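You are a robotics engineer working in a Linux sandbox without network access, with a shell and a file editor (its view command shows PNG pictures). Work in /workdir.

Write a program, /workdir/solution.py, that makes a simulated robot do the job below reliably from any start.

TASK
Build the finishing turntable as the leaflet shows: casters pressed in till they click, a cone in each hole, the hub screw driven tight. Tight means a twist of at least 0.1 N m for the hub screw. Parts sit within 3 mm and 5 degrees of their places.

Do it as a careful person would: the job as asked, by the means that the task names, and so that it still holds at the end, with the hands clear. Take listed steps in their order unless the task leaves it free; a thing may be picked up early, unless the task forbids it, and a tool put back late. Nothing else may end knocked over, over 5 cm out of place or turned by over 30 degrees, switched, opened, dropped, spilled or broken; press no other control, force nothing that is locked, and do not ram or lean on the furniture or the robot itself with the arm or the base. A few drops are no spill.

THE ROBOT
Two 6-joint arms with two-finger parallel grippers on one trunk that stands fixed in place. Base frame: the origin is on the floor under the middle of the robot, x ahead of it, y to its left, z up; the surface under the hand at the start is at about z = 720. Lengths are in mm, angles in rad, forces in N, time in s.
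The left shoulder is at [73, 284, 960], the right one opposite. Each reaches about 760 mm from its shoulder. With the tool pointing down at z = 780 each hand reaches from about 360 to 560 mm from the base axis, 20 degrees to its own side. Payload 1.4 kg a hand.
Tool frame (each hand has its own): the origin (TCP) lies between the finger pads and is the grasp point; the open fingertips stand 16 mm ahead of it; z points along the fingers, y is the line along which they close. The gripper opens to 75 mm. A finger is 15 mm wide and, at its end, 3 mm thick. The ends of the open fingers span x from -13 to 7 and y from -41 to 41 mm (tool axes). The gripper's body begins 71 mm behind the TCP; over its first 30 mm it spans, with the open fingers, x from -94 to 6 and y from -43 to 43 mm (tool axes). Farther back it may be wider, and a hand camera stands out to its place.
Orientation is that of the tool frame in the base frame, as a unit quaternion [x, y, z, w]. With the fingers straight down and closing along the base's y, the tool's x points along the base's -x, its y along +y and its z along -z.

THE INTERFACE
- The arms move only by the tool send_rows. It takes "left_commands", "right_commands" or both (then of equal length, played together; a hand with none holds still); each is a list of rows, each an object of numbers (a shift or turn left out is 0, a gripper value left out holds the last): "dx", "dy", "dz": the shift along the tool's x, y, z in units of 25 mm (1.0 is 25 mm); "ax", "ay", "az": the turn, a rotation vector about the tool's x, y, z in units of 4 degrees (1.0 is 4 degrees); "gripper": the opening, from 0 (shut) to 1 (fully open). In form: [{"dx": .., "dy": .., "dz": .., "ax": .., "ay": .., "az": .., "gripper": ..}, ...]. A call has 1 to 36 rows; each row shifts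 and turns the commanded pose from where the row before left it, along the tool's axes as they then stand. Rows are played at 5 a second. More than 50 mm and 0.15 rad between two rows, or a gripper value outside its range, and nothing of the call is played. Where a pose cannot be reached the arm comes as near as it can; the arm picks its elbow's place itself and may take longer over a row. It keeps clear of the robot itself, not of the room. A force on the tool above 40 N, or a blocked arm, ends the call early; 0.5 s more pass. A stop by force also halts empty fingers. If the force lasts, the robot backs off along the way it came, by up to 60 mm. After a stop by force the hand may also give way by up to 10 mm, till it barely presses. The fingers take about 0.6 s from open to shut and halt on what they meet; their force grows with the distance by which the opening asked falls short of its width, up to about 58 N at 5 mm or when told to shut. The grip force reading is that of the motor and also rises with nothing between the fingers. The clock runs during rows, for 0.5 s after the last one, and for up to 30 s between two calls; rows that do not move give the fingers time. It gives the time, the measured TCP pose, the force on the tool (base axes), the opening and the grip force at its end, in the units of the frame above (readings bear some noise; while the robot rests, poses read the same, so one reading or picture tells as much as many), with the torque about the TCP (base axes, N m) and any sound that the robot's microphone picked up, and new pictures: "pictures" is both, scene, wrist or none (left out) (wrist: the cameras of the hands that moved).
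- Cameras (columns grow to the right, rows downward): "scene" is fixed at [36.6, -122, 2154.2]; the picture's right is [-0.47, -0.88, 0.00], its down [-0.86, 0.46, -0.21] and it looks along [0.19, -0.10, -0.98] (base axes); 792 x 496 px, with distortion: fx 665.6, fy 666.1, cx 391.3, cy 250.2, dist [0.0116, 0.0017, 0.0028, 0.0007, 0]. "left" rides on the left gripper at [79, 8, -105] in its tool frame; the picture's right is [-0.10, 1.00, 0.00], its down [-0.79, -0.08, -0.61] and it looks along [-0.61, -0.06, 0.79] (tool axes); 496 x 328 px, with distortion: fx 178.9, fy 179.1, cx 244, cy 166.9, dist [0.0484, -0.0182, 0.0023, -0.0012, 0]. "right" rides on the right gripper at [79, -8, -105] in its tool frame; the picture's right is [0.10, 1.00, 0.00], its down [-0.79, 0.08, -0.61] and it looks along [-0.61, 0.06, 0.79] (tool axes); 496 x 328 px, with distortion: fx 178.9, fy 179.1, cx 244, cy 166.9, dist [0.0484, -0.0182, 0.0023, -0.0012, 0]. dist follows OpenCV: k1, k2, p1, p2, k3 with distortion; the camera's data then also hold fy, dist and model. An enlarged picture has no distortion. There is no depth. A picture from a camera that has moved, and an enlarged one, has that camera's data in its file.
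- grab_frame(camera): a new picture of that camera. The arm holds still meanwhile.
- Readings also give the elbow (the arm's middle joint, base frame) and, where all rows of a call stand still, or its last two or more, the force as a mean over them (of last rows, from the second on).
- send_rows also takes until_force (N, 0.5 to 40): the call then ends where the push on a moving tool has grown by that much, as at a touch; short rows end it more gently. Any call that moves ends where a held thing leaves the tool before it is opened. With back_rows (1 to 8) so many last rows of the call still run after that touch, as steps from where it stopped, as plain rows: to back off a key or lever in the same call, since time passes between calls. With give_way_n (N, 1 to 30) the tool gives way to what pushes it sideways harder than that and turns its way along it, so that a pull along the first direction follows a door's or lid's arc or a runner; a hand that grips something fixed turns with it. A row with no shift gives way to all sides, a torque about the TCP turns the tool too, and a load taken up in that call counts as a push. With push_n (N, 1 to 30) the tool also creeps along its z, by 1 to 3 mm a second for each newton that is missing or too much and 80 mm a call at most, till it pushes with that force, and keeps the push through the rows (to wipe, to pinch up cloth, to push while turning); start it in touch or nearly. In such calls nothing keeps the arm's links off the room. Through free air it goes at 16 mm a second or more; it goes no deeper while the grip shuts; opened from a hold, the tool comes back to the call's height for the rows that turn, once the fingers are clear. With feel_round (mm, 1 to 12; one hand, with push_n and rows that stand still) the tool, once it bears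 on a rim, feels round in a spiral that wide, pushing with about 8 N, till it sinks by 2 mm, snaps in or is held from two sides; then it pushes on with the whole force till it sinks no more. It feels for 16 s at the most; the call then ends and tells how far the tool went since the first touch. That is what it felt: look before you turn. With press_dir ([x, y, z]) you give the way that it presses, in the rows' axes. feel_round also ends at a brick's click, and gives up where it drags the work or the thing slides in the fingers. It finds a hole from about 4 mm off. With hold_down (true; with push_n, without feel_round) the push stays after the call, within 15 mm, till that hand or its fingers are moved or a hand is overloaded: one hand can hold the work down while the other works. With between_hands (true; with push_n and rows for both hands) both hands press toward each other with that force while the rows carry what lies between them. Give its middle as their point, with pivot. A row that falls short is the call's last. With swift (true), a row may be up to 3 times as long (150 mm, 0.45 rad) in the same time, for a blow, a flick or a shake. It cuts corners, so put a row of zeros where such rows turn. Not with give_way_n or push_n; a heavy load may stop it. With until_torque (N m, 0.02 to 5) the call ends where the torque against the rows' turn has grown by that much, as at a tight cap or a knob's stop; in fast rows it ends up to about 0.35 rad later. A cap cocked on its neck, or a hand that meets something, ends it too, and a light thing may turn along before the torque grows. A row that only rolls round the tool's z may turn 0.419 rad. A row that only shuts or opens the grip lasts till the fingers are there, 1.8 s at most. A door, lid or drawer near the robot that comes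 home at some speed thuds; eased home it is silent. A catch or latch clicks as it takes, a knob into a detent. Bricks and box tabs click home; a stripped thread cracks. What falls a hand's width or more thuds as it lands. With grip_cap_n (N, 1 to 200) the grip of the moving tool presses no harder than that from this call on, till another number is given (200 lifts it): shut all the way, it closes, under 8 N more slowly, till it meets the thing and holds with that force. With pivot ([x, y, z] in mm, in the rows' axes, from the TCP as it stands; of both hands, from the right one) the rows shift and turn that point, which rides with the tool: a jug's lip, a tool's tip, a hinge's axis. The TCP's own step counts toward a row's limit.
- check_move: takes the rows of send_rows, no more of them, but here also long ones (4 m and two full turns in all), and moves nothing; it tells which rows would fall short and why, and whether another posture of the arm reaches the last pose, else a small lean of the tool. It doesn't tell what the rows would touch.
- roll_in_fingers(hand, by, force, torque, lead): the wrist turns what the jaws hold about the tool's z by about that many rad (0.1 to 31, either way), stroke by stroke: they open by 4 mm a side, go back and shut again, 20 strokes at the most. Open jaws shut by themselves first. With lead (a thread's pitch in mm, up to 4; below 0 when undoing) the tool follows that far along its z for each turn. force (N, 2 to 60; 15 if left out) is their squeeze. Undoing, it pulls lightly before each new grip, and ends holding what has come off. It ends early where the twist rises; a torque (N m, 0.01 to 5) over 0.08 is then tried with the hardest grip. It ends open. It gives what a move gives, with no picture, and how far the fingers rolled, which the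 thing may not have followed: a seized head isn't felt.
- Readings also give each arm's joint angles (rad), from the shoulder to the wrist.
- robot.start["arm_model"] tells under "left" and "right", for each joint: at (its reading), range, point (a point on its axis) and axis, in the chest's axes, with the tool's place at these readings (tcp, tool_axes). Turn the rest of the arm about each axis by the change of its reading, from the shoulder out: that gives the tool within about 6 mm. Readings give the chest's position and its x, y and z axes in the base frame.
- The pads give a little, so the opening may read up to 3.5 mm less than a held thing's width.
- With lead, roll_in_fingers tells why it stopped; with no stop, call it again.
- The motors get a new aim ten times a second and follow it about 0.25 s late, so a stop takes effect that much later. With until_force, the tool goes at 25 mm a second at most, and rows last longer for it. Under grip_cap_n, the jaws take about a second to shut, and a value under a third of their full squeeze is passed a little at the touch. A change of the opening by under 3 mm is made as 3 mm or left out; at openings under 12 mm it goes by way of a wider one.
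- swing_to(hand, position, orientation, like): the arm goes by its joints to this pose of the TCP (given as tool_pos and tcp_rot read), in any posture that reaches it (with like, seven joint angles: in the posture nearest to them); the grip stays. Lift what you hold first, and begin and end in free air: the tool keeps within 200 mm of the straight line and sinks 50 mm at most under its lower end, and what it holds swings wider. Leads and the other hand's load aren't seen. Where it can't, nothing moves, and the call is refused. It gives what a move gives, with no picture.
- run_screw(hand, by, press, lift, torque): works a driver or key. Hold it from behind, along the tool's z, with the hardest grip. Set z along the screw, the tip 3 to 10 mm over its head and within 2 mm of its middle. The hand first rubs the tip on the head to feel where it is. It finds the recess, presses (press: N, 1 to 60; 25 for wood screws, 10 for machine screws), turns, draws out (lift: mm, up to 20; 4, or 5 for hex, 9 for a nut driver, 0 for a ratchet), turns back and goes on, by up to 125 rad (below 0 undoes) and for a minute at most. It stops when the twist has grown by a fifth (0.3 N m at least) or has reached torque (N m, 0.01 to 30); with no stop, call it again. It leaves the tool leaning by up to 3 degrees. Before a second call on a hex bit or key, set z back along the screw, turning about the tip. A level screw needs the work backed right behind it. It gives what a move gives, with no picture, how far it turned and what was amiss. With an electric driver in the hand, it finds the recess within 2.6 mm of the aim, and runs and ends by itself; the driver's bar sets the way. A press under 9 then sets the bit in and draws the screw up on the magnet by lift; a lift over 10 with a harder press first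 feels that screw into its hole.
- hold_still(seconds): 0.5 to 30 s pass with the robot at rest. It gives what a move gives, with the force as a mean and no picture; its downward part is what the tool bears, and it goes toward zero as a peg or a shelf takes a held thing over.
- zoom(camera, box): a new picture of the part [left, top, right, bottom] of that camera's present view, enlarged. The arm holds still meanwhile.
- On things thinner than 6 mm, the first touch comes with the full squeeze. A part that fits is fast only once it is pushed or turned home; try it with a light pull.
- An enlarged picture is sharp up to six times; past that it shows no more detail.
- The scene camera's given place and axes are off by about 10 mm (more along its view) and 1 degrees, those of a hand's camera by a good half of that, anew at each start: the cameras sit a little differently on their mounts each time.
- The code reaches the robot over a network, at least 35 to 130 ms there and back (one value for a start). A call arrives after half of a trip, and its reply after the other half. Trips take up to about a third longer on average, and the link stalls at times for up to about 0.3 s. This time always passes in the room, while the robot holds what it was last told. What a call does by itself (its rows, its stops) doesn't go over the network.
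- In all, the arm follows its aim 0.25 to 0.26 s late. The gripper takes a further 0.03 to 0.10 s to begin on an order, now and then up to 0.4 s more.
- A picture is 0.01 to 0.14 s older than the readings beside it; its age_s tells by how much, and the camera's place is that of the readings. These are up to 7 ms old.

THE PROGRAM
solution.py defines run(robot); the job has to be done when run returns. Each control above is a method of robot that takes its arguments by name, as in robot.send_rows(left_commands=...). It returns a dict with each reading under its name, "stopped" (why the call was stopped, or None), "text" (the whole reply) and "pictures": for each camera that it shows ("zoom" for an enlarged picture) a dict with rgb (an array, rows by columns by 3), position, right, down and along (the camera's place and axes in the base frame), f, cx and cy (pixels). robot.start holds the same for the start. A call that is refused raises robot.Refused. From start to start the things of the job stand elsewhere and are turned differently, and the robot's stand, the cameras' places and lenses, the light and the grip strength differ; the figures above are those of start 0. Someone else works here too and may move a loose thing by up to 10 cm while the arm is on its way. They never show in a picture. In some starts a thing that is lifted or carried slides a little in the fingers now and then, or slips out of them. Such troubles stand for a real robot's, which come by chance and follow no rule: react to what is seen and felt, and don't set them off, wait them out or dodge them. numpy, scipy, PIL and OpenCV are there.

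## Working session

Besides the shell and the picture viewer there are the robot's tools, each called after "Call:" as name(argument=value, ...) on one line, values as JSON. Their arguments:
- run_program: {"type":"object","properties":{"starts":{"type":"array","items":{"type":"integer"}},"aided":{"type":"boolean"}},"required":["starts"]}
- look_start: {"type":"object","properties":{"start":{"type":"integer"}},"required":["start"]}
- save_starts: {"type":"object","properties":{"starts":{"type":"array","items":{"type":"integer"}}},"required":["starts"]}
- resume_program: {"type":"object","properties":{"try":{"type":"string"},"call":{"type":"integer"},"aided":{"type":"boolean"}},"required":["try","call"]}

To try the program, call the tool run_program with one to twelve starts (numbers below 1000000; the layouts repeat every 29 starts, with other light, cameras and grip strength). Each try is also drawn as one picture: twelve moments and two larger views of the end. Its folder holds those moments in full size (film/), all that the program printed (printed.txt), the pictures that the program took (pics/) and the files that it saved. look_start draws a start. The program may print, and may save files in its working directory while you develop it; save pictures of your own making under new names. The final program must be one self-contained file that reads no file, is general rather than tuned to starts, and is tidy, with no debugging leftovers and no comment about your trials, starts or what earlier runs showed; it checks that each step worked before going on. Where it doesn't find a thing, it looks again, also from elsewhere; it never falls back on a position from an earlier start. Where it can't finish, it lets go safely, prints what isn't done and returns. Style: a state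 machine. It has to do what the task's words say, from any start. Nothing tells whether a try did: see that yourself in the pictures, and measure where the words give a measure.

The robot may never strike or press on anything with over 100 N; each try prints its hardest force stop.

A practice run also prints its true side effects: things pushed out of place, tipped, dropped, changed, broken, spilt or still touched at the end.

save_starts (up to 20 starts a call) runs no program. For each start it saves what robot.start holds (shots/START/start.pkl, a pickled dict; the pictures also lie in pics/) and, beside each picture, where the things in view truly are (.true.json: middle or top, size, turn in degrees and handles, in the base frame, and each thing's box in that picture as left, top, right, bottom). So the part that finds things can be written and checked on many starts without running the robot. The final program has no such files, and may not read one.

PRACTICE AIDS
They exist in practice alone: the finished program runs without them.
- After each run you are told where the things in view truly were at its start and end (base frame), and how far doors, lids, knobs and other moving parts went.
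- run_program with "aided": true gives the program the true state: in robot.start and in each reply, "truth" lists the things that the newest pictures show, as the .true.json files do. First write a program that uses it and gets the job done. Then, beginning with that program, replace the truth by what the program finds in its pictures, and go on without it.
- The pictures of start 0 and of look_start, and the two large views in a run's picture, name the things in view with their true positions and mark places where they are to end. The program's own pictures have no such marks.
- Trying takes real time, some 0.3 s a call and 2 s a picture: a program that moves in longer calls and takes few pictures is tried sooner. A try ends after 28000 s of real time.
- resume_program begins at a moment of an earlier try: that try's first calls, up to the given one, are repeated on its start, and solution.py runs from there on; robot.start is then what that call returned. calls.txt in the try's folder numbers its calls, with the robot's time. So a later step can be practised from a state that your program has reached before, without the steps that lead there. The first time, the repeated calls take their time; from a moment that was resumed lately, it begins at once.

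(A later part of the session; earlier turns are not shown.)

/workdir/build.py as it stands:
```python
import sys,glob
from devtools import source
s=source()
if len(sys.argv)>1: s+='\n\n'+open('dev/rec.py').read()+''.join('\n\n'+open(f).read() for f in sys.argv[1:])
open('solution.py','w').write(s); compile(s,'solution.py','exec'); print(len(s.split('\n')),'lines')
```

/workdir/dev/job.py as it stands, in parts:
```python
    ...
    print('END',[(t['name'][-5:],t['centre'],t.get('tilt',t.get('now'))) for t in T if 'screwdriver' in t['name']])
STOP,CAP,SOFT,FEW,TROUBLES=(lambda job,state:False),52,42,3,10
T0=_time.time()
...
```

```bash
cd /workdir; ls runs | grep -E "start(17|18)$" | tr '\n' ' '; cat t16.py | head -30; sed -n '/^def find_outline/,/^def /p' src/f_plates.py
```

```text
009_start17 009_start18 014_start17 014_start18 015_start17 016_start17 m014_start17 m014_start18 from data import *
import resource
from t8 import truth_things
for run in sys.argv[1:]:
    c=load_cell(run); sc=c.scene; sc.loose=[]; V=[v for v in kept(run,View) if v.tag=='survey']
    for v in V: c.calibration.locate(v)
    t0=time.time(); c.notice(V,dict(KIT),np.array([200.0, -130.0, TABLE]), 720); TT=truth_things(c,run)
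    print(run,'%.0fs'%(time.time()-t0),len(V),resource.getrusage(0).ru_maxrss//1024)
    for t in TT:
        p=min([p for p in sc.loose if p.shape is t.shape],key=lambda p:length(p.middle-t.middle),default=None)
        if p is None or length(p.middle-t.middle)>15: print('  missed',t.shape.name,t.middle.round(),t.t['tilt'])
    for p in sc.loose:
        if p.shape is SCREW or min(length(p.middle-t.middle) for t in TT if t.shape is p.shape)>15: print('  extra',p.shape.name,p.middle.round(),'%.2f'%p.agreement)
def find_outline(plate, views, ignored, height, headings):
    """A plate's fit at the likeliest of some headings, told by its outline against the table, or None.
    The ignored cells of the coarse raster speak neither for nor against it."""
    seen, bare = from_above(views, height + plate.thickness, BARE)
    wooden = np.where((seen > 0.05) & ~ignored, 1 - 2 * bare, 0).astype(np.float32)
    span = COARSE.cell * np.arange(-34, 35)
    trials = []
    for heading in headings:
        depth = plate.distance(carry(turn(2, -np.radians(heading)), grid(span, span, plate.middle[:, 2]))).reshape(len(span), -1)
        inside, around = depth < -2, (depth > 4) & (depth < 20)
        match = cv2.filter2D(wooden, -1, (inside / inside.sum() - around / around.sum()).astype(np.float32))
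        cell = np.unravel_index(match.argmax(), match.shape)
        trials.append((match.max(), leaning([*(COARSE.LOW + COARSE.cell * np.array(cell)), height], heading, 0)))
    match, start = max(trials, key=lambda trial: trial[0])
    fits = [fit_pose(plate, start @ turn(2, angle), views, LEVEL, (8.0, 4.0, 2.0, 1.2)) for angle in (0, np.pi)]
    return max(fits, key=lambda fit: fit.support) if match > 0.7 else None


def likely_poses(shape, view, pose, span, spin, steps=4):
```

```bash
cd /workdir && sed -i 's/False),52,42,3,10/False),85,62,2,12/' dev/job.py && python build.py dev/job.py && cp -r src bak/src_031 && echo 031 > batch
```

```text
3121 lines
```

Call:
run_program(starts=[1,3,4,8,12,14,15,17,18,22,26], aided=true)

```text
start 1: the program ran to its end; ended at 1023 s after 623 calls; force stops 0; side effects: none; picture: runs/031_start1/film.png
truly, at the start (base frame, mm): turntable base middle [438.0, -97.0, 753.0], turned 94.0 degrees; bronze sleeve middle [366.0, 243.0, 743.0], turned -109.0 degrees; turntable platter middle [549.0, 214.0, 734.0], turned 53.0 degrees; hub washer middle [290.0, 212.0, 724.0], turned -164.0 degrees; painting cone middle [298.0, -14.0, 743.0], turned 176.0 degrees; painting cone middle [572.0, -78.0, 743.0], turned 0.0 degrees; painting cone middle [621.0, -429.0, 743.0], turned -178.0 degrees; painting cone middle [565.0, -198.0, 743.0], turned -151.0 degrees; painting cone middle [423.0, -424.0, 743.0], turned 169.0 degrees; painting cone middle [571.0, -473.0, 743.0], turned -98.0 degrees; ball caster middle [576.0, -140.0, 732.0], turned 87.0 degrees; ball caster middle [523.0, -485.0, 732.0], turned 121.0 degrees; ball caster middle [500.0, -438.0, 732.0], turned 94.0 degrees; ball caster middle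 [597.0, 49.0, 732.0], turned -75.0 degrees; ball caster middle [283.0, -282.0, 732.0], turned -6.0 degrees; ball caster middle [424.0, 30.0, 732.0], turned -89.0 degrees
truly, at the end (base frame, mm): turntable base middle [438.0, -97.0, 753.0], turned 94.0 degrees; bronze sleeve middle [366.0, 243.0, 743.0], turned -109.0 degrees; turntable platter middle [549.0, 214.0, 734.0], turned 53.0 degrees; hub washer middle [290.0, 212.0, 724.0], turned -164.0 degrees; painting cone middle [298.0, -14.0, 743.0], turned 176.0 degrees; painting cone middle [572.0, -78.0, 743.0], turned 0.0 degrees; painting cone middle [621.0, -429.0, 743.0], turned -178.0 degrees; painting cone middle [565.0, -198.0, 743.0], turned -151.0 degrees; painting cone middle [423.0, -424.0, 743.0], turned 169.0 degrees; painting cone middle [571.0, -473.0, 743.0], turned -98.0 degrees; ball caster middle [433.0, -34.0, 743.0], turned 106.0 degrees; ball caster middle [380.0, -70.0, 743.0], turned 153.0 degrees; ball caster middle [491.0, -61.0, 743.0], turned 144.0 degrees; ball caster middle [683.0, 30.0, 732.0], turned -72.0 degrees; ball caster middle [496.0, -125.0, 743.0], turned -43.0 degrees; ball caster middle [443.0, -161.0, 743.0], turned -112.0 degrees

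start 3: the program ran to its end; ended at 2040 s after 1259 calls; force stops 0; side effects: none; picture: runs/031_start3/film.png
truly, at the start (base frame, mm): turntable base middle [539.0, 42.0, 753.0], turned 88.0 degrees; bronze sleeve middle [284.0, 411.0, 743.0], turned 45.0 degrees; turntable platter middle [482.0, 333.0, 734.0], turned 110.0 degrees; hub washer middle [251.0, 101.0, 724.0], turned -128.0 degrees; painting cone middle [526.0, -343.0, 743.0], turned -128.0 degrees; painting cone middle [335.0, -54.0, 743.0], turned 55.0 degrees; painting cone middle [394.0, -111.0, 743.0], turned -82.0 degrees; painting cone middle [248.0, 12.0, 743.0], turned 102.0 degrees; painting cone middle [317.0, -305.0, 743.0], turned -171.0 degrees; painting cone middle [376.0, 23.0, 743.0], turned 95.0 degrees; ball caster middle [418.0, 142.0, 732.0], turned -74.0 degrees; ball caster middle [608.0, -209.0, 732.0], turned 117.0 degrees; ball caster middle [389.0, -183.0, 732.0], turned -23.0 degrees; ball caster middle [232.0, -179.0, 732.0], turned -164.0 degrees; ball caster middle [495.0, -283.0, 732.0], turned -60.0 degrees; ball caster middle [248.0, -81.0, 732.0], turned -91.0 degrees
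truly, at the end (base frame, mm): turntable base middle [537.0, 42.0, 753.0], turned 88.0 degrees; bronze sleeve middle [537.0, 42.0, 764.0], turned -47.0 degrees; turntable platter middle [537.0, 42.0, 769.0], turned 87.0 degrees; hub washer middle [537.0, 42.0, 788.0], turned -3.0 degrees; painting cone middle [474.0, 10.0, 782.0], turned -86.0 degrees; painting cone middle [541.0, 112.0, 782.0], turned 94.0 degrees; painting cone middle [532.0, -28.0, 782.0], turned -73.0 degrees; painting cone middle [599.0, 73.0, 782.0], turned -131.0 degrees; painting cone middle [595.0, 4.0, 782.0], turned -100.0 degrees; painting cone middle [478.0, 80.0, 782.0], turned 93.0 degrees; ball caster middle [591.0, 8.0, 743.0], turned -101.0 degrees; ball caster middle [593.0, 72.0, 743.0], turned 0.0 degrees; ball caster middle [539.0, 106.0, 743.0], turned -105.0 degrees; ball caster middle [535.0, -22.0, 743.0], turned -20.0 degrees; ball caster middle [482.0, 76.0, 743.0], turned 82.0 degrees; hub screw middle [537.0, 42.0, 786.0], turned -28.0 degrees

start 4: the program ran to its end; ended at 2599 s after 1702 calls; force stops 0; side effects: tt tool power is still touched; picture: runs/031_start4/film.png
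truly, at the start (base frame, mm): turntable base middle [539.0, -131.0, 753.0], turned 88.0 degrees; bronze sleeve middle [320.0, 202.0, 743.0], turned 74.0 degrees; turntable platter middle [566.0, 181.0, 734.0], turned 65.0 degrees; hub washer middle [302.0, -182.0, 724.0], turned -29.0 degrees; painting cone middle [450.0, -520.0, 743.0], turned -2.0 degrees; painting cone middle [440.0, -445.0, 743.0], turned -20.0 degrees; painting cone middle [658.0, -504.0, 743.0], turned 15.0 degrees; painting cone middle [304.0, -245.0, 743.0], turned -112.0 degrees; painting cone middle [489.0, -240.0, 740.0], turned 111.0 degrees; painting cone middle [598.0, -342.0, 740.0], turned 96.0 degrees; ball caster middle [411.0, -238.0, 732.0], turned -70.0 degrees; ball caster middle [418.0, -185.0, 732.0], turned -138.0 degrees; ball caster middle [544.0, -471.0, 732.0], turned -149.0 degrees; ball caster middle [327.0, -506.0, 732.0], turned -64.0 degrees; ball caster middle [342.0, -112.0, 732.0], turned -119.0 degrees; ball caster middle [293.0, -434.0, 732.0], turned -69.0 degrees
truly, at the end (base frame, mm): turntable base middle [534.0, -133.0, 753.0], turned 88.0 degrees; bronze sleeve middle [533.0, -133.0, 764.0], turned 42.0 degrees; turntable platter middle [533.0, -133.0, 769.0], turned 40.0 degrees; hub washer middle [533.0, -132.0, 788.0], turned 51.0 degrees; painting cone middle [587.0, -88.0, 782.0], turned 55.0 degrees; painting cone middle [545.0, -202.0, 782.0], turned 17.0 degrees; painting cone middle [522.0, -64.0, 782.0], turned 57.0 degrees; painting cone middle [599.0, -157.0, 782.0], turned -161.0 degrees; painting cone middle [467.0, -109.0, 782.0], turned -46.0 degrees; painting cone middle [479.0, -178.0, 782.0], turned 56.0 degrees; hub screw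 middle [534.0, -133.0, 786.0], turned 103.0 degrees; green electric screwdriver middle [672.0, -316.0, 952.0], turned -136.0 degrees; green electric screwdriver direction bar middle [670.0, -312.0, 901.0], slid to 5.0 (shut -5.0, open 5.0); green electric screwdriver shaft middle [674.0, -315.0, 848.0], turned to -2445.5 degrees (shut 0.0, open 360.0); yellow chest drawer middle [360.0, 424.0, 739.0], turned -90.0 degrees; tusk wedge middle [342.0, 350.0, 728.0], turned -90.0 degrees
truly, parts that move: green electric screwdriver direction bar slides from -5 (shut) to 5 (open) mm: 5 at the start, 5 to 5 on the way, 5 at the end; green electric screwdriver shaft turns from 0 (shut) to 360 (open) degrees: -2445.5 at the start, -2445.5 to -2445.5 on the way, -2445.5 at the end

start 8: the program ran to its end; ended at 925 s after 616 calls; force stops 0; side effects: none; picture: runs/031_start8/film.png
truly, at the start (base frame, mm): turntable base middle [496.0, 137.0, 753.0], turned -1.0 degrees; bronze sleeve middle [324.0, 415.0, 743.0], turned 32.0 degrees; turntable platter middle [485.0, 367.0, 734.0], turned -4.0 degrees; hub washer middle [348.0, 325.0, 724.0], turned -4.0 degrees; painting cone middle [441.0, -301.0, 743.0], turned -121.0 degrees; painting cone middle [663.0, -256.0, 743.0], turned 113.0 degrees; painting cone middle [355.0, -24.0, 743.0], turned -162.0 degrees; painting cone middle [317.0, 168.0, 743.0], turned 2.0 degrees; painting cone middle [390.0, -227.0, 743.0], turned -93.0 degrees; painting cone middle [399.0, -151.0, 743.0], turned -135.0 degrees; ball caster middle [337.0, 32.0, 732.0], turned 178.0 degrees; ball caster middle [253.0, -278.0, 732.0], turned -125.0 degrees; ball caster middle [330.0, -281.0, 732.0],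 turned 98.0 degrees; ball caster middle [496.0, 1.0, 732.0], turned -53.0 degrees; ball caster middle [526.0, -336.0, 732.0], turned 83.0 degrees; ball caster middle [299.0, -44.0, 732.0], turned -158.0 degrees
truly, at the end (base frame, mm): turntable base middle [496.0, 137.0, 753.0], turned -1.0 degrees; bronze sleeve middle [324.0, 415.0, 743.0], turned 32.0 degrees; turntable platter middle [485.0, 367.0, 734.0], turned -4.0 degrees; hub washer middle [348.0, 325.0, 724.0], turned -4.0 degrees; painting cone middle [441.0, -301.0, 743.0], turned -121.0 degrees; painting cone middle [663.0, -256.0, 743.0], turned 113.0 degrees; painting cone middle [355.0, -24.0, 743.0], turned -162.0 degrees; painting cone middle [317.0, 168.0, 743.0], turned 2.0 degrees; painting cone middle [390.0, -227.0, 743.0], turned -93.0 degrees; painting cone middle [399.0, -151.0, 743.0], turned -135.0 degrees; ball caster middle [560.0, 136.0, 743.0], turned -167.0 degrees; ball caster middle [529.0, 192.0, 743.0], turned -46.0 degrees; ball caster middle [432.0, 138.0, 743.0], turned 112.0 degrees; ball caster middle [527.0, 81.0, 743.0], turned -42.0 degrees; ball caster middle [538.0, -392.0, 728.0], turned -98.0 degrees; ball caster middle [463.0, 82.0, 743.0], turned -150.0 degrees

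start 12: the program ran to its end; ended at 2291 s after 1580 calls; force stops 1, the hardest at 40 N; side effects: none; picture: runs/031_start12/film.png
truly, at the start (base frame, mm): turntable base middle [444.0, -122.0, 753.0], turned -84.0 degrees; bronze sleeve middle [253.0, -100.0, 743.0], turned 24.0 degrees; turntable platter middle [508.0, 124.0, 734.0], turned -93.0 degrees; hub washer middle [306.0, 200.0, 724.0], turned 21.0 degrees; painting cone middle [381.0, -386.0, 730.0], turned -125.0 degrees; painting cone middle [604.0, -192.0, 743.0], turned 99.0 degrees; painting cone middle [300.0, -63.0, 743.0], turned -87.0 degrees; painting cone middle [281.0, -304.0, 753.0], turned -151.0 degrees; painting cone middle [508.0, -529.0, 743.0], turned -173.0 degrees; painting cone middle [381.0, -328.0, 743.0], turned -68.0 degrees; ball caster middle [359.0, 36.0, 732.0], turned 174.0 degrees; ball caster middle [266.0, -222.0, 732.0], turned -169.0 degrees; ball caster middle [681.0, -378.0, 732.0], turned -17.0 degrees; ball caster middle [223.0, -280.0, 732.0], turned 22.0 degrees; ball caster middle [446.0, -485.0, 732.0], turned 133.0 degrees; ball caster middle [578.0, -390.0, 732.0], turned 6.0 degrees
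truly, at the end (base frame, mm): turntable base middle [437.0, -122.0, 753.0], turned -84.0 degrees; bronze sleeve middle [436.0, -122.0, 764.0], turned -10.0 degrees; turntable platter middle [436.0, -122.0, 769.0], turned -118.0 degrees; hub washer middle [436.0, -122.0, 788.0], turned -16.0 degrees; painting cone middle [403.0, -184.0, 782.0], turned 141.0 degrees; painting cone middle [366.0, -124.0, 782.0], turned 119.0 degrees; painting cone middle [473.0, -182.0, 782.0], turned -107.0 degrees; painting cone middle [399.0, -63.0, 782.0], turned -72.0 degrees; painting cone middle [506.0, -120.0, 782.0], turned -137.0 degrees; painting cone middle [469.0, -61.0, 782.0], turned 14.0 degrees; ball caster middle [378.0, -96.0, 743.0], turned 158.0 degrees; ball caster middle [444.0, -185.0, 743.0], turned 151.0 degrees; ball caster middle [430.0, -58.0, 743.0], turned 81.0 degrees; ball caster middle [495.0, -148.0, 743.0], turned -155.0 degrees; ball caster middle [488.0, -84.0, 743.0], turned -116.0 degrees; hub screw middle [437.0, -122.0, 786.0], turned -173.0 degrees

start 14: the program ran to its end; ended at 1466 s after 927 calls; force stops 0; side effects: none; picture: runs/031_start14/film.png
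truly, at the start (base frame, mm): turntable base middle [447.0, 30.0, 753.0], turned -90.0 degrees; bronze sleeve middle [513.0, 211.0, 743.0], turned -127.0 degrees; turntable platter middle [446.0, 354.0, 734.0], turned 95.0 degrees; hub washer middle [323.0, 44.0, 724.0], turned -68.0 degrees; painting cone middle [462.0, 187.0, 743.0], turned -107.0 degrees; painting cone middle [387.0, -143.0, 743.0], turned 21.0 degrees; painting cone middle [593.0, -23.0, 743.0], turned 74.0 degrees; painting cone middle [367.0, -340.0, 743.0], turned 162.0 degrees; painting cone middle [571.0, -261.0, 743.0], turned 155.0 degrees; painting cone middle [382.0, -88.0, 743.0], turned -25.0 degrees; ball caster middle [242.0, -220.0, 731.0], turned -66.0 degrees; ball caster middle [682.0, -217.0, 732.0], turned 118.0 degrees; ball caster middle [317.0, -324.0, 732.0], turned -64.0 degrees; ball caster middle [272.0, 13.0, 732.0], turned 168.0 degrees; ball caster middle [402.0, -241.0, 732.0], turned 99.0 degrees; ball caster middle [296.0, -74.0, 732.0], turned -173.0 degrees
truly, at the end (base frame, mm): turntable base middle [446.0, 30.0, 753.0], turned -90.0 degrees; bronze sleeve middle [513.0, 211.0, 743.0], turned -127.0 degrees; turntable platter middle [446.0, 354.0, 734.0], turned 95.0 degrees; hub washer middle [323.0, 44.0, 724.0], turned -68.0 degrees; painting cone middle [462.0, 187.0, 743.0], turned -107.0 degrees; painting cone middle [387.0, -143.0, 743.0], turned 21.0 degrees; painting cone middle [593.0, -23.0, 743.0], turned 74.0 degrees; painting cone middle [367.0, -340.0, 743.0], turned 162.0 degrees; painting cone middle [571.0, -261.0, 743.0], turned 155.0 degrees; painting cone middle [382.0, -88.0, 743.0], turned -25.0 degrees; ball caster middle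 [391.0, -2.0, 743.0], turned 125.0 degrees; ball caster middle [446.0, -34.0, 743.0], turned 110.0 degrees; ball caster middle [446.0, 94.0, 743.0], turned 33.0 degrees; ball caster middle [501.0, -2.0, 743.0], turned -50.0 degrees; ball caster middle [502.0, 62.0, 743.0], turned 86.0 degrees; ball caster middle [327.0, -2.0, 732.0], turned -93.0 degrees

start 15: the program ran to its end; ended at 1573 s after 872 calls; force stops 0; side effects: none; picture: runs/031_start15/film.png
truly, at the start (base frame, mm): turntable base middle [447.0, 80.0, 753.0], turned -90.0 degrees; bronze sleeve middle [455.0, 200.0, 743.0], turned 89.0 degrees; turntable platter middle [463.0, 396.0, 734.0], turned -98.0 degrees; hub washer middle [297.0, 100.0, 724.0], turned -153.0 degrees; painting cone middle [254.0, 12.0, 743.0], turned -96.0 degrees; painting cone middle [319.0, -252.0, 743.0], turned 56.0 degrees; painting cone middle [370.0, -241.0, 730.0], turned -62.0 degrees; painting cone middle [590.0, 99.0, 743.0], turned 0.0 degrees; painting cone middle [404.0, -140.0, 743.0], turned 16.0 degrees; painting cone middle [314.0, -31.0, 743.0], turned -137.0 degrees; ball caster middle [317.0, 36.0, 732.0], turned 80.0 degrees; ball caster middle [218.0, -155.0, 732.0], turned -56.0 degrees; ball caster middle [551.0, -227.0, 732.0], turned 163.0 degrees; ball caster middle [596.0, 46.0, 732.0], turned 77.0 degrees; ball caster middle [409.0, -51.0, 732.0], turned 47.0 degrees; ball caster middle [240.0, -34.0, 732.0], turned -112.0 degrees
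truly, at the end (base frame, mm): turntable base middle [446.0, 78.0, 753.0], turned -91.0 degrees; bronze sleeve middle [446.0, 78.0, 764.0], turned 47.0 degrees; turntable platter middle [445.0, 78.0, 769.0], turned -139.0 degrees; hub washer middle [446.0, 79.0, 788.0], turned -101.0 degrees; painting cone middle [511.0, 55.0, 782.0], turned -153.0 degrees; painting cone middle [432.0, 147.0, 782.0], turned 38.0 degrees; painting cone middle [379.0, 101.0, 782.0], turned -163.0 degrees; painting cone middle [459.0, 9.0, 782.0], turned -16.0 degrees; painting cone middle [498.0, 124.0, 782.0], turned 29.0 degrees; painting cone middle [392.0, 32.0, 782.0], turned -120.0 degrees; ball caster middle [501.0, 46.0, 743.0], turned 179.0 degrees; ball caster middle [446.0, 142.0, 743.0], turned -155.0 degrees; ball caster middle [445.0, 14.0, 743.0], turned 70.0 degrees; ball caster middle [502.0, 110.0, 743.0], turned 95.0 degrees; ball caster middle [390.0, 47.0, 743.0], turned -153.0 degrees; hub screw middle [446.0, 78.0, 786.0], turned 170.0 degrees

start 17: the program ran to its end; ended at 1850 s after 1118 calls; force stops 0; side effects: none; picture: runs/031_start17/film.png
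truly, at the start (base frame, mm): turntable base middle [440.0, -305.0, 753.0], turned -88.0 degrees; bronze sleeve middle [226.0, -106.0, 743.0], turned -77.0 degrees; turntable platter middle [483.0, -27.0, 734.0], turned -111.0 degrees; hub washer middle [236.0, -18.0, 724.0], turned -32.0 degrees; painting cone middle [637.0, -608.0, 743.0], turned -16.0 degrees; painting cone middle [211.0, -555.0, 730.0], turned -82.0 degrees; painting cone middle [612.0, -672.0, 743.0], turned -37.0 degrees; painting cone middle [346.0, -679.0, 743.0], turned 176.0 degrees; painting cone middle [427.0, -691.0, 743.0], turned -29.0 degrees; painting cone middle [305.0, -433.0, 743.0], turned 91.0 degrees; ball caster middle [519.0, -452.0, 732.0], turned 90.0 degrees; ball caster middle [303.0, -239.0, 732.0], turned 15.0 degrees; ball caster middle [275.0, -669.0, 732.0], turned -130.0 degrees; ball caster middle [258.0, -381.0, 732.0], turned -157.0 degrees; ball caster middle [390.0, -606.0, 732.0], turned 92.0 degrees; ball caster middle [380.0, -435.0, 732.0], turned -162.0 degrees
truly, at the end (base frame, mm): turntable base middle [438.0, -305.0, 753.0], turned -88.0 degrees; bronze sleeve middle [437.0, -305.0, 764.0], turned 131.0 degrees; turntable platter middle [438.0, -306.0, 769.0], turned -43.0 degrees; hub washer middle [437.0, -305.0, 788.0], turned -74.0 degrees; painting cone middle [422.0, -374.0, 782.0], turned -18.0 degrees; painting cone middle [387.0, -258.0, 782.0], turned 102.0 degrees; painting cone middle [371.0, -326.0, 782.0], turned -15.0 degrees; painting cone middle [453.0, -237.0, 782.0], turned -120.0 degrees; painting cone middle [504.0, -285.0, 782.0], turned 17.0 degrees; painting cone middle [488.0, -353.0, 782.0], turned 114.0 degrees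; ball caster middle [383.0, -339.0, 743.0], turned -4.0 degrees; ball caster middle [493.0, -272.0, 743.0], turned -3.0 degrees; ball caster middle [440.0, -369.0, 743.0], turned -103.0 degrees; ball caster middle [436.0, -241.0, 743.0], turned 145.0 degrees; ball caster middle [382.0, -275.0, 743.0], turned -141.0 degrees; hub screw middle [438.0, -305.0, 786.0], turned 123.0 degrees

start 18: the program ran to its end; ended at 1837 s after 1236 calls; force stops 0; side effects: none; picture: runs/031_start18/film.png
truly, at the start (base frame, mm): turntable base middle [507.0, -53.0, 753.0], turned -92.0 degrees; bronze sleeve middle [395.0, 201.0, 729.0], turned 84.0 degrees; turntable platter middle [535.0, 187.0, 734.0], turned -109.0 degrees; hub washer middle [287.0, 117.0, 724.0], turned 121.0 degrees; painting cone middle [328.0, 7.0, 743.0], turned 135.0 degrees; painting cone middle [291.0, -81.0, 743.0], turned 93.0 degrees; painting cone middle [427.0, -189.0, 743.0], turned 95.0 degrees; painting cone middle [310.0, -160.0, 743.0], turned -22.0 degrees; painting cone middle [560.0, -194.0, 743.0], turned -148.0 degrees; painting cone middle [638.0, -164.0, 743.0], turned -57.0 degrees; ball caster middle [282.0, -219.0, 732.0], turned 82.0 degrees; ball caster middle [683.0, -348.0, 732.0], turned 84.0 degrees; ball caster middle [523.0, -425.0, 732.0], turned -23.0 degrees; ball caster middle [456.0, -465.0, 732.0], turned -70.0 degrees; ball caster middle [366.0, -93.0, 732.0], turned -126.0 degrees; ball caster middle [368.0, -434.0, 732.0], turned -33.0 degrees
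truly, at the end (base frame, mm): turntable base middle [506.0, -53.0, 753.0], turned -92.0 degrees; bronze sleeve middle [506.0, -53.0, 764.0], turned -47.0 degrees; turntable platter middle [505.0, -53.0, 769.0], turned -135.0 degrees; hub washer middle [287.0, 117.0, 724.0], turned 121.0 degrees; painting cone middle [524.0, -121.0, 782.0], turned 104.0 degrees; painting cone middle [437.0, -35.0, 782.0], turned 107.0 degrees; painting cone middle [554.0, -4.0, 782.0], turned 118.0 degrees; painting cone middle [573.0, -71.0, 782.0], turned -44.0 degrees; painting cone middle [487.0, 15.0, 782.0], turned -160.0 degrees; painting cone middle [456.0, -103.0, 782.0], turned -26.0 degrees; ball caster middle [450.0, -83.0, 743.0], turned 60.0 degrees; ball caster middle [563.0, -23.0, 743.0], turned 9.0 degrees; ball caster middle [509.0, 11.0, 743.0], turned -15.0 degrees; ball caster middle [561.0, -87.0, 743.0], turned -141.0 degrees; ball caster middle [504.0, -117.0, 743.0], turned 16.0 degrees; hub screw middle [391.0, 13.0, 724.0], turned -68.0 degrees

start 22: the program ran to its end; ended at 2209 s after 1273 calls; force stops 0; side effects: none; picture: runs/031_start22/film.png
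truly, at the start (base frame, mm): turntable base middle [476.0, 87.0, 753.0], turned -90.0 degrees; bronze sleeve middle [408.0, 219.0, 743.0], turned -39.0 degrees; turntable platter middle [452.0, 391.0, 734.0], turned 6.0 degrees; hub washer middle [266.0, 225.0, 742.0], turned 8.0 degrees; painting cone middle [327.0, 100.0, 743.0], turned -114.0 degrees; painting cone middle [280.0, -300.0, 743.0], turned 55.0 degrees; painting cone middle [392.0, -326.0, 743.0], turned -106.0 degrees; painting cone middle [545.0, -42.0, 743.0], turned 38.0 degrees; painting cone middle [605.0, -290.0, 743.0], turned 168.0 degrees; painting cone middle [275.0, 28.0, 743.0], turned -168.0 degrees; ball caster middle [257.0, -32.0, 732.0], turned 113.0 degrees; ball caster middle [411.0, -47.0, 732.0], turned -164.0 degrees; ball caster middle [675.0, -178.0, 732.0], turned -71.0 degrees; ball caster middle [612.0, 7.0, 732.0], turned 101.0 degrees; ball caster middle [278.0, 79.0, 732.0], turned 82.0 degrees; ball caster middle [375.0, -175.0, 732.0], turned 179.0 degrees
truly, at the end (base frame, mm): turntable base middle [474.0, 86.0, 753.0], turned -90.0 degrees; bronze sleeve middle [474.0, 86.0, 764.0], turned -56.0 degrees; turntable platter middle [474.0, 86.0, 769.0], turned -76.0 degrees; hub washer middle [474.0, 86.0, 788.0], turned 103.0 degrees; painting cone middle [541.0, 67.0, 782.0], turned -94.0 degrees; painting cone middle [407.0, 105.0, 782.0], turned -32.0 degrees; painting cone middle [457.0, 154.0, 782.0], turned -55.0 degrees; painting cone middle [424.0, 37.0, 782.0], turned 105.0 degrees; painting cone middle [524.0, 135.0, 782.0], turned 180.0 degrees; painting cone middle [491.0, 18.0, 782.0], turned -133.0 degrees; ball caster middle [419.0, 54.0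, 743.0], turned 151.0 degrees; ball caster middle [529.0, 54.0, 743.0], turned -134.0 degrees; ball caster middle [419.0, 118.0, 743.0], turned 97.0 degrees; ball caster middle [474.0, 22.0, 743.0], turned -1.0 degrees; ball caster middle [530.0, 118.0, 743.0], turned 165.0 degrees; hub screw middle [474.0, 86.0, 786.0], turned 91.0 degrees

start 26: the program ran to its end; ended at 936 s after 586 calls; force stops 0; side effects: none; picture: runs/031_start26/film.png
truly, at the start (base frame, mm): turntable base middle [496.0, 93.0, 753.0], turned 94.0 degrees; bronze sleeve middle [236.0, 265.0, 743.0], turned 173.0 degrees; turntable platter middle [483.0, 401.0, 734.0], turned 179.0 degrees; hub washer middle [294.0, 259.0, 742.0], turned -88.0 degrees; painting cone middle [352.0, -298.0, 743.0], turned -152.0 degrees; painting cone middle [330.0, -21.0, 730.0], turned 67.0 degrees; painting cone middle [288.0, 75.0, 743.0], turned -44.0 degrees; painting cone middle [506.0, -215.0, 753.0], turned -138.0 degrees; painting cone middle [282.0, 10.0, 743.0], turned 40.0 degrees; painting cone middle [638.0, -261.0, 743.0], turned 64.0 degrees; ball caster middle [507.0, -299.0, 732.0], turned -152.0 degrees; ball caster middle [686.0, -172.0, 732.0], turned 8.0 degrees; ball caster middle [393.0, -172.0, 732.0], turned -75.0 degrees; ball caster middle [332.0, 129.0, 732.0], turned -135.0 degrees; ball caster middle [387.0, -78.0, 732.0], turned 104.0 degrees; ball caster middle [279.0, -53.0, 732.0], turned -156.0 degrees
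truly, at the end (base frame, mm): turntable base middle [495.0, 94.0, 753.0], turned 94.0 degrees; bronze sleeve middle [236.0, 265.0, 743.0], turned 173.0 degrees; turntable platter middle [483.0, 401.0, 734.0], turned 179.0 degrees; hub washer middle [294.0, 259.0, 742.0], turned -88.0 degrees; painting cone middle [352.0, -298.0, 743.0], turned -152.0 degrees; painting cone middle [330.0, -21.0, 730.0], turned 67.0 degrees; painting cone middle [288.0, 75.0, 743.0], turned -44.0 degrees; painting cone middle [506.0, -215.0, 753.0], turned -138.0 degrees; painting cone middle [282.0, 10.0, 743.0], turned 40.0 degrees; painting cone middle [638.0, -261.0, 743.0], turned 64.0 degrees; ball caster middle [438.0, 122.0, 743.0], turned -97.0 degrees; ball caster middle [752.0, -137.0, 732.0], turned 9.0 degrees; ball caster middle [499.0, 30.0, 743.0], turned -54.0 degrees; ball caster middle [548.0, 129.0, 743.0], turned -121.0 degrees; ball caster middle [552.0, 65.0, 743.0], turned 118.0 degrees; ball caster middle [491.0, 157.0, 743.0], turned -98.0 degrees
```

```bash
cd /workdir; for d in runs/031_start*; do echo "== ${d:14} $(grep -c . $d/out.txt) $(grep 'END wall' $d/out.txt) $(grep -E '^The turn|^Not done|^STOPPED' $d/out.txt | cut -c1-60)"; awk '/^#/{n=$1} /^[A-Z_]+: |^the |^no hand/{print n, $0}' $d/out.txt | cut -c1-100 | uniq -f1 -c | awk '{$1=$1};1' | head -8; done
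```

```text
== 1 303 END wall 28 min Not done: 1 caster(s) not fitted; 1 sleeve(s) not fitted; 1 
1 #274 TAKE: the caster isn't under the hand
== 12 956 END wall 58 min The turntable is built.
2 #403 INSERT: the caster didn't go into its seat
1 #672 CARRY: the left arm was stopped: stopped in row 7 (left hand): the held thing left the tool; th
1 #674 the platter has slipped out of the left hand
1 #695 CARRY: the left arm was stopped: stopped in row 6 (left hand): the held thing left the tool; th
1 #697 the platter has slipped out of the left hand
1 #775 TAKE: the fingers don't get round the cone
2 #1141 INSERT: the screw didn't go into its seat
1 #1325 TAKE: the right arm was stopped: stopped in row 3 (right hand): the force on the tool passed i
== 14 534 END wall 35 min STOPPED age 35
1 #155 INSERT: the left arm was stopped: stopped in row 8 (left hand): the held thing left the tool; t
1 #156 the caster has slipped out of the left hand
4 #166 TAKE: the fingers don't get round the caster
3 #531 INSERT: the caster didn't go into its seat
1 #837 PLAN: no hand can move the caster at [488. -26. 753.]
1 #845 TAKE: the caster isn't under the hand
1 #859 PLAN: no hand can move the caster at [488. -26. 753.]
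1 #867 PLAN: no hand can move the caster at [488. -26. 752.]
== 15 509 END wall 40 min The turntable is built.
1 #66 PLAN: no hand can move the caster at [ 215. -151. 729.]
== 17 608 END wall 48 min The turntable is built.
1 #474 PLAN: no hand can move the cone at [ 611. -674. 744.]
1 #626 PLAN: no hand can move the cone at [ 611. -673. 744.]
1 #896 RETURN_DRIVER: the bit didn't go into the block
== 18 709 END wall 43 min Not done: 1 washer(s) not fitted; 1 screw(s) not fitted; the
1 #222 INSERT: the caster didn't go into its seat
2 #508 TAKE: the sleeve isn't under the hand
6 #877 TAKE: the fingers don't get round the washer
== 22 744 END wall 57 min The turntable is built.
1 #361 INSERT: the caster didn't go into its seat
1 #756 the cone doesn't sit in its place
1 #779 INSERT: the cone didn't go into its seat
1 #1002 SEAT_BIT: the right arm was stopped: stopped in row 13 (right hand): the arm was blocked; the
1 #1208 DRIVE: the right arm was stopped: stopped in row 8 (right hand): the arm was blocked; the comm
== 26 320 END wall 24 min Not done: 1 caster(s) not fitted; 1 sleeve(s) not fitted; 1 
1 #65 TAKE: the caster isn't under the hand
1 #340 PLAN: no hand can move the caster at [ 758. -141. 732.]
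1 #345 PLAN: no hand can move the caster at [ 759. -142. 733.]
1 #350 PLAN: no hand can move the caster at [ 760. -142. 733.]
1 #355 PLAN: no hand can move the caster at [ 758. -141. 732.]
1 #360 PLAN: no hand can move the caster at [ 760. -141. 733.]
1 #365 PLAN: no hand can move the caster at [ 758. -142. 732.]
== 3 694 END wall 56 min The turntable is built.
2 #830 INSERT: the screw didn't go into its seat
== 4 883 END wall 68 min STOPPED age 68
1 #244 TAKE: the caster isn't under the hand
2 #315 INSERT: the caster didn't go into its seat
3 #819 INSERT: the cone didn't go into its seat
1 #1222 FETCH_DRIVER: the fingers shut to 54.7 mm on the driver
1 #1234 FETCH_DRIVER: the driver wasn't in front of the hand
1 #1505 RETURN_DRIVER: the bit didn't go into the block
== 8 334 END wall 25 min Not done: 1 caster(s) not fitted; 1 sleeve(s) not fitted; 1 
1 #225 CARRY: the right arm was stopped: stopped in row 8 (right hand): the held thing left the tool;
1 #227 the caster has slipped out of the right hand
1 #359 TAKE: the caster isn't under the hand
```

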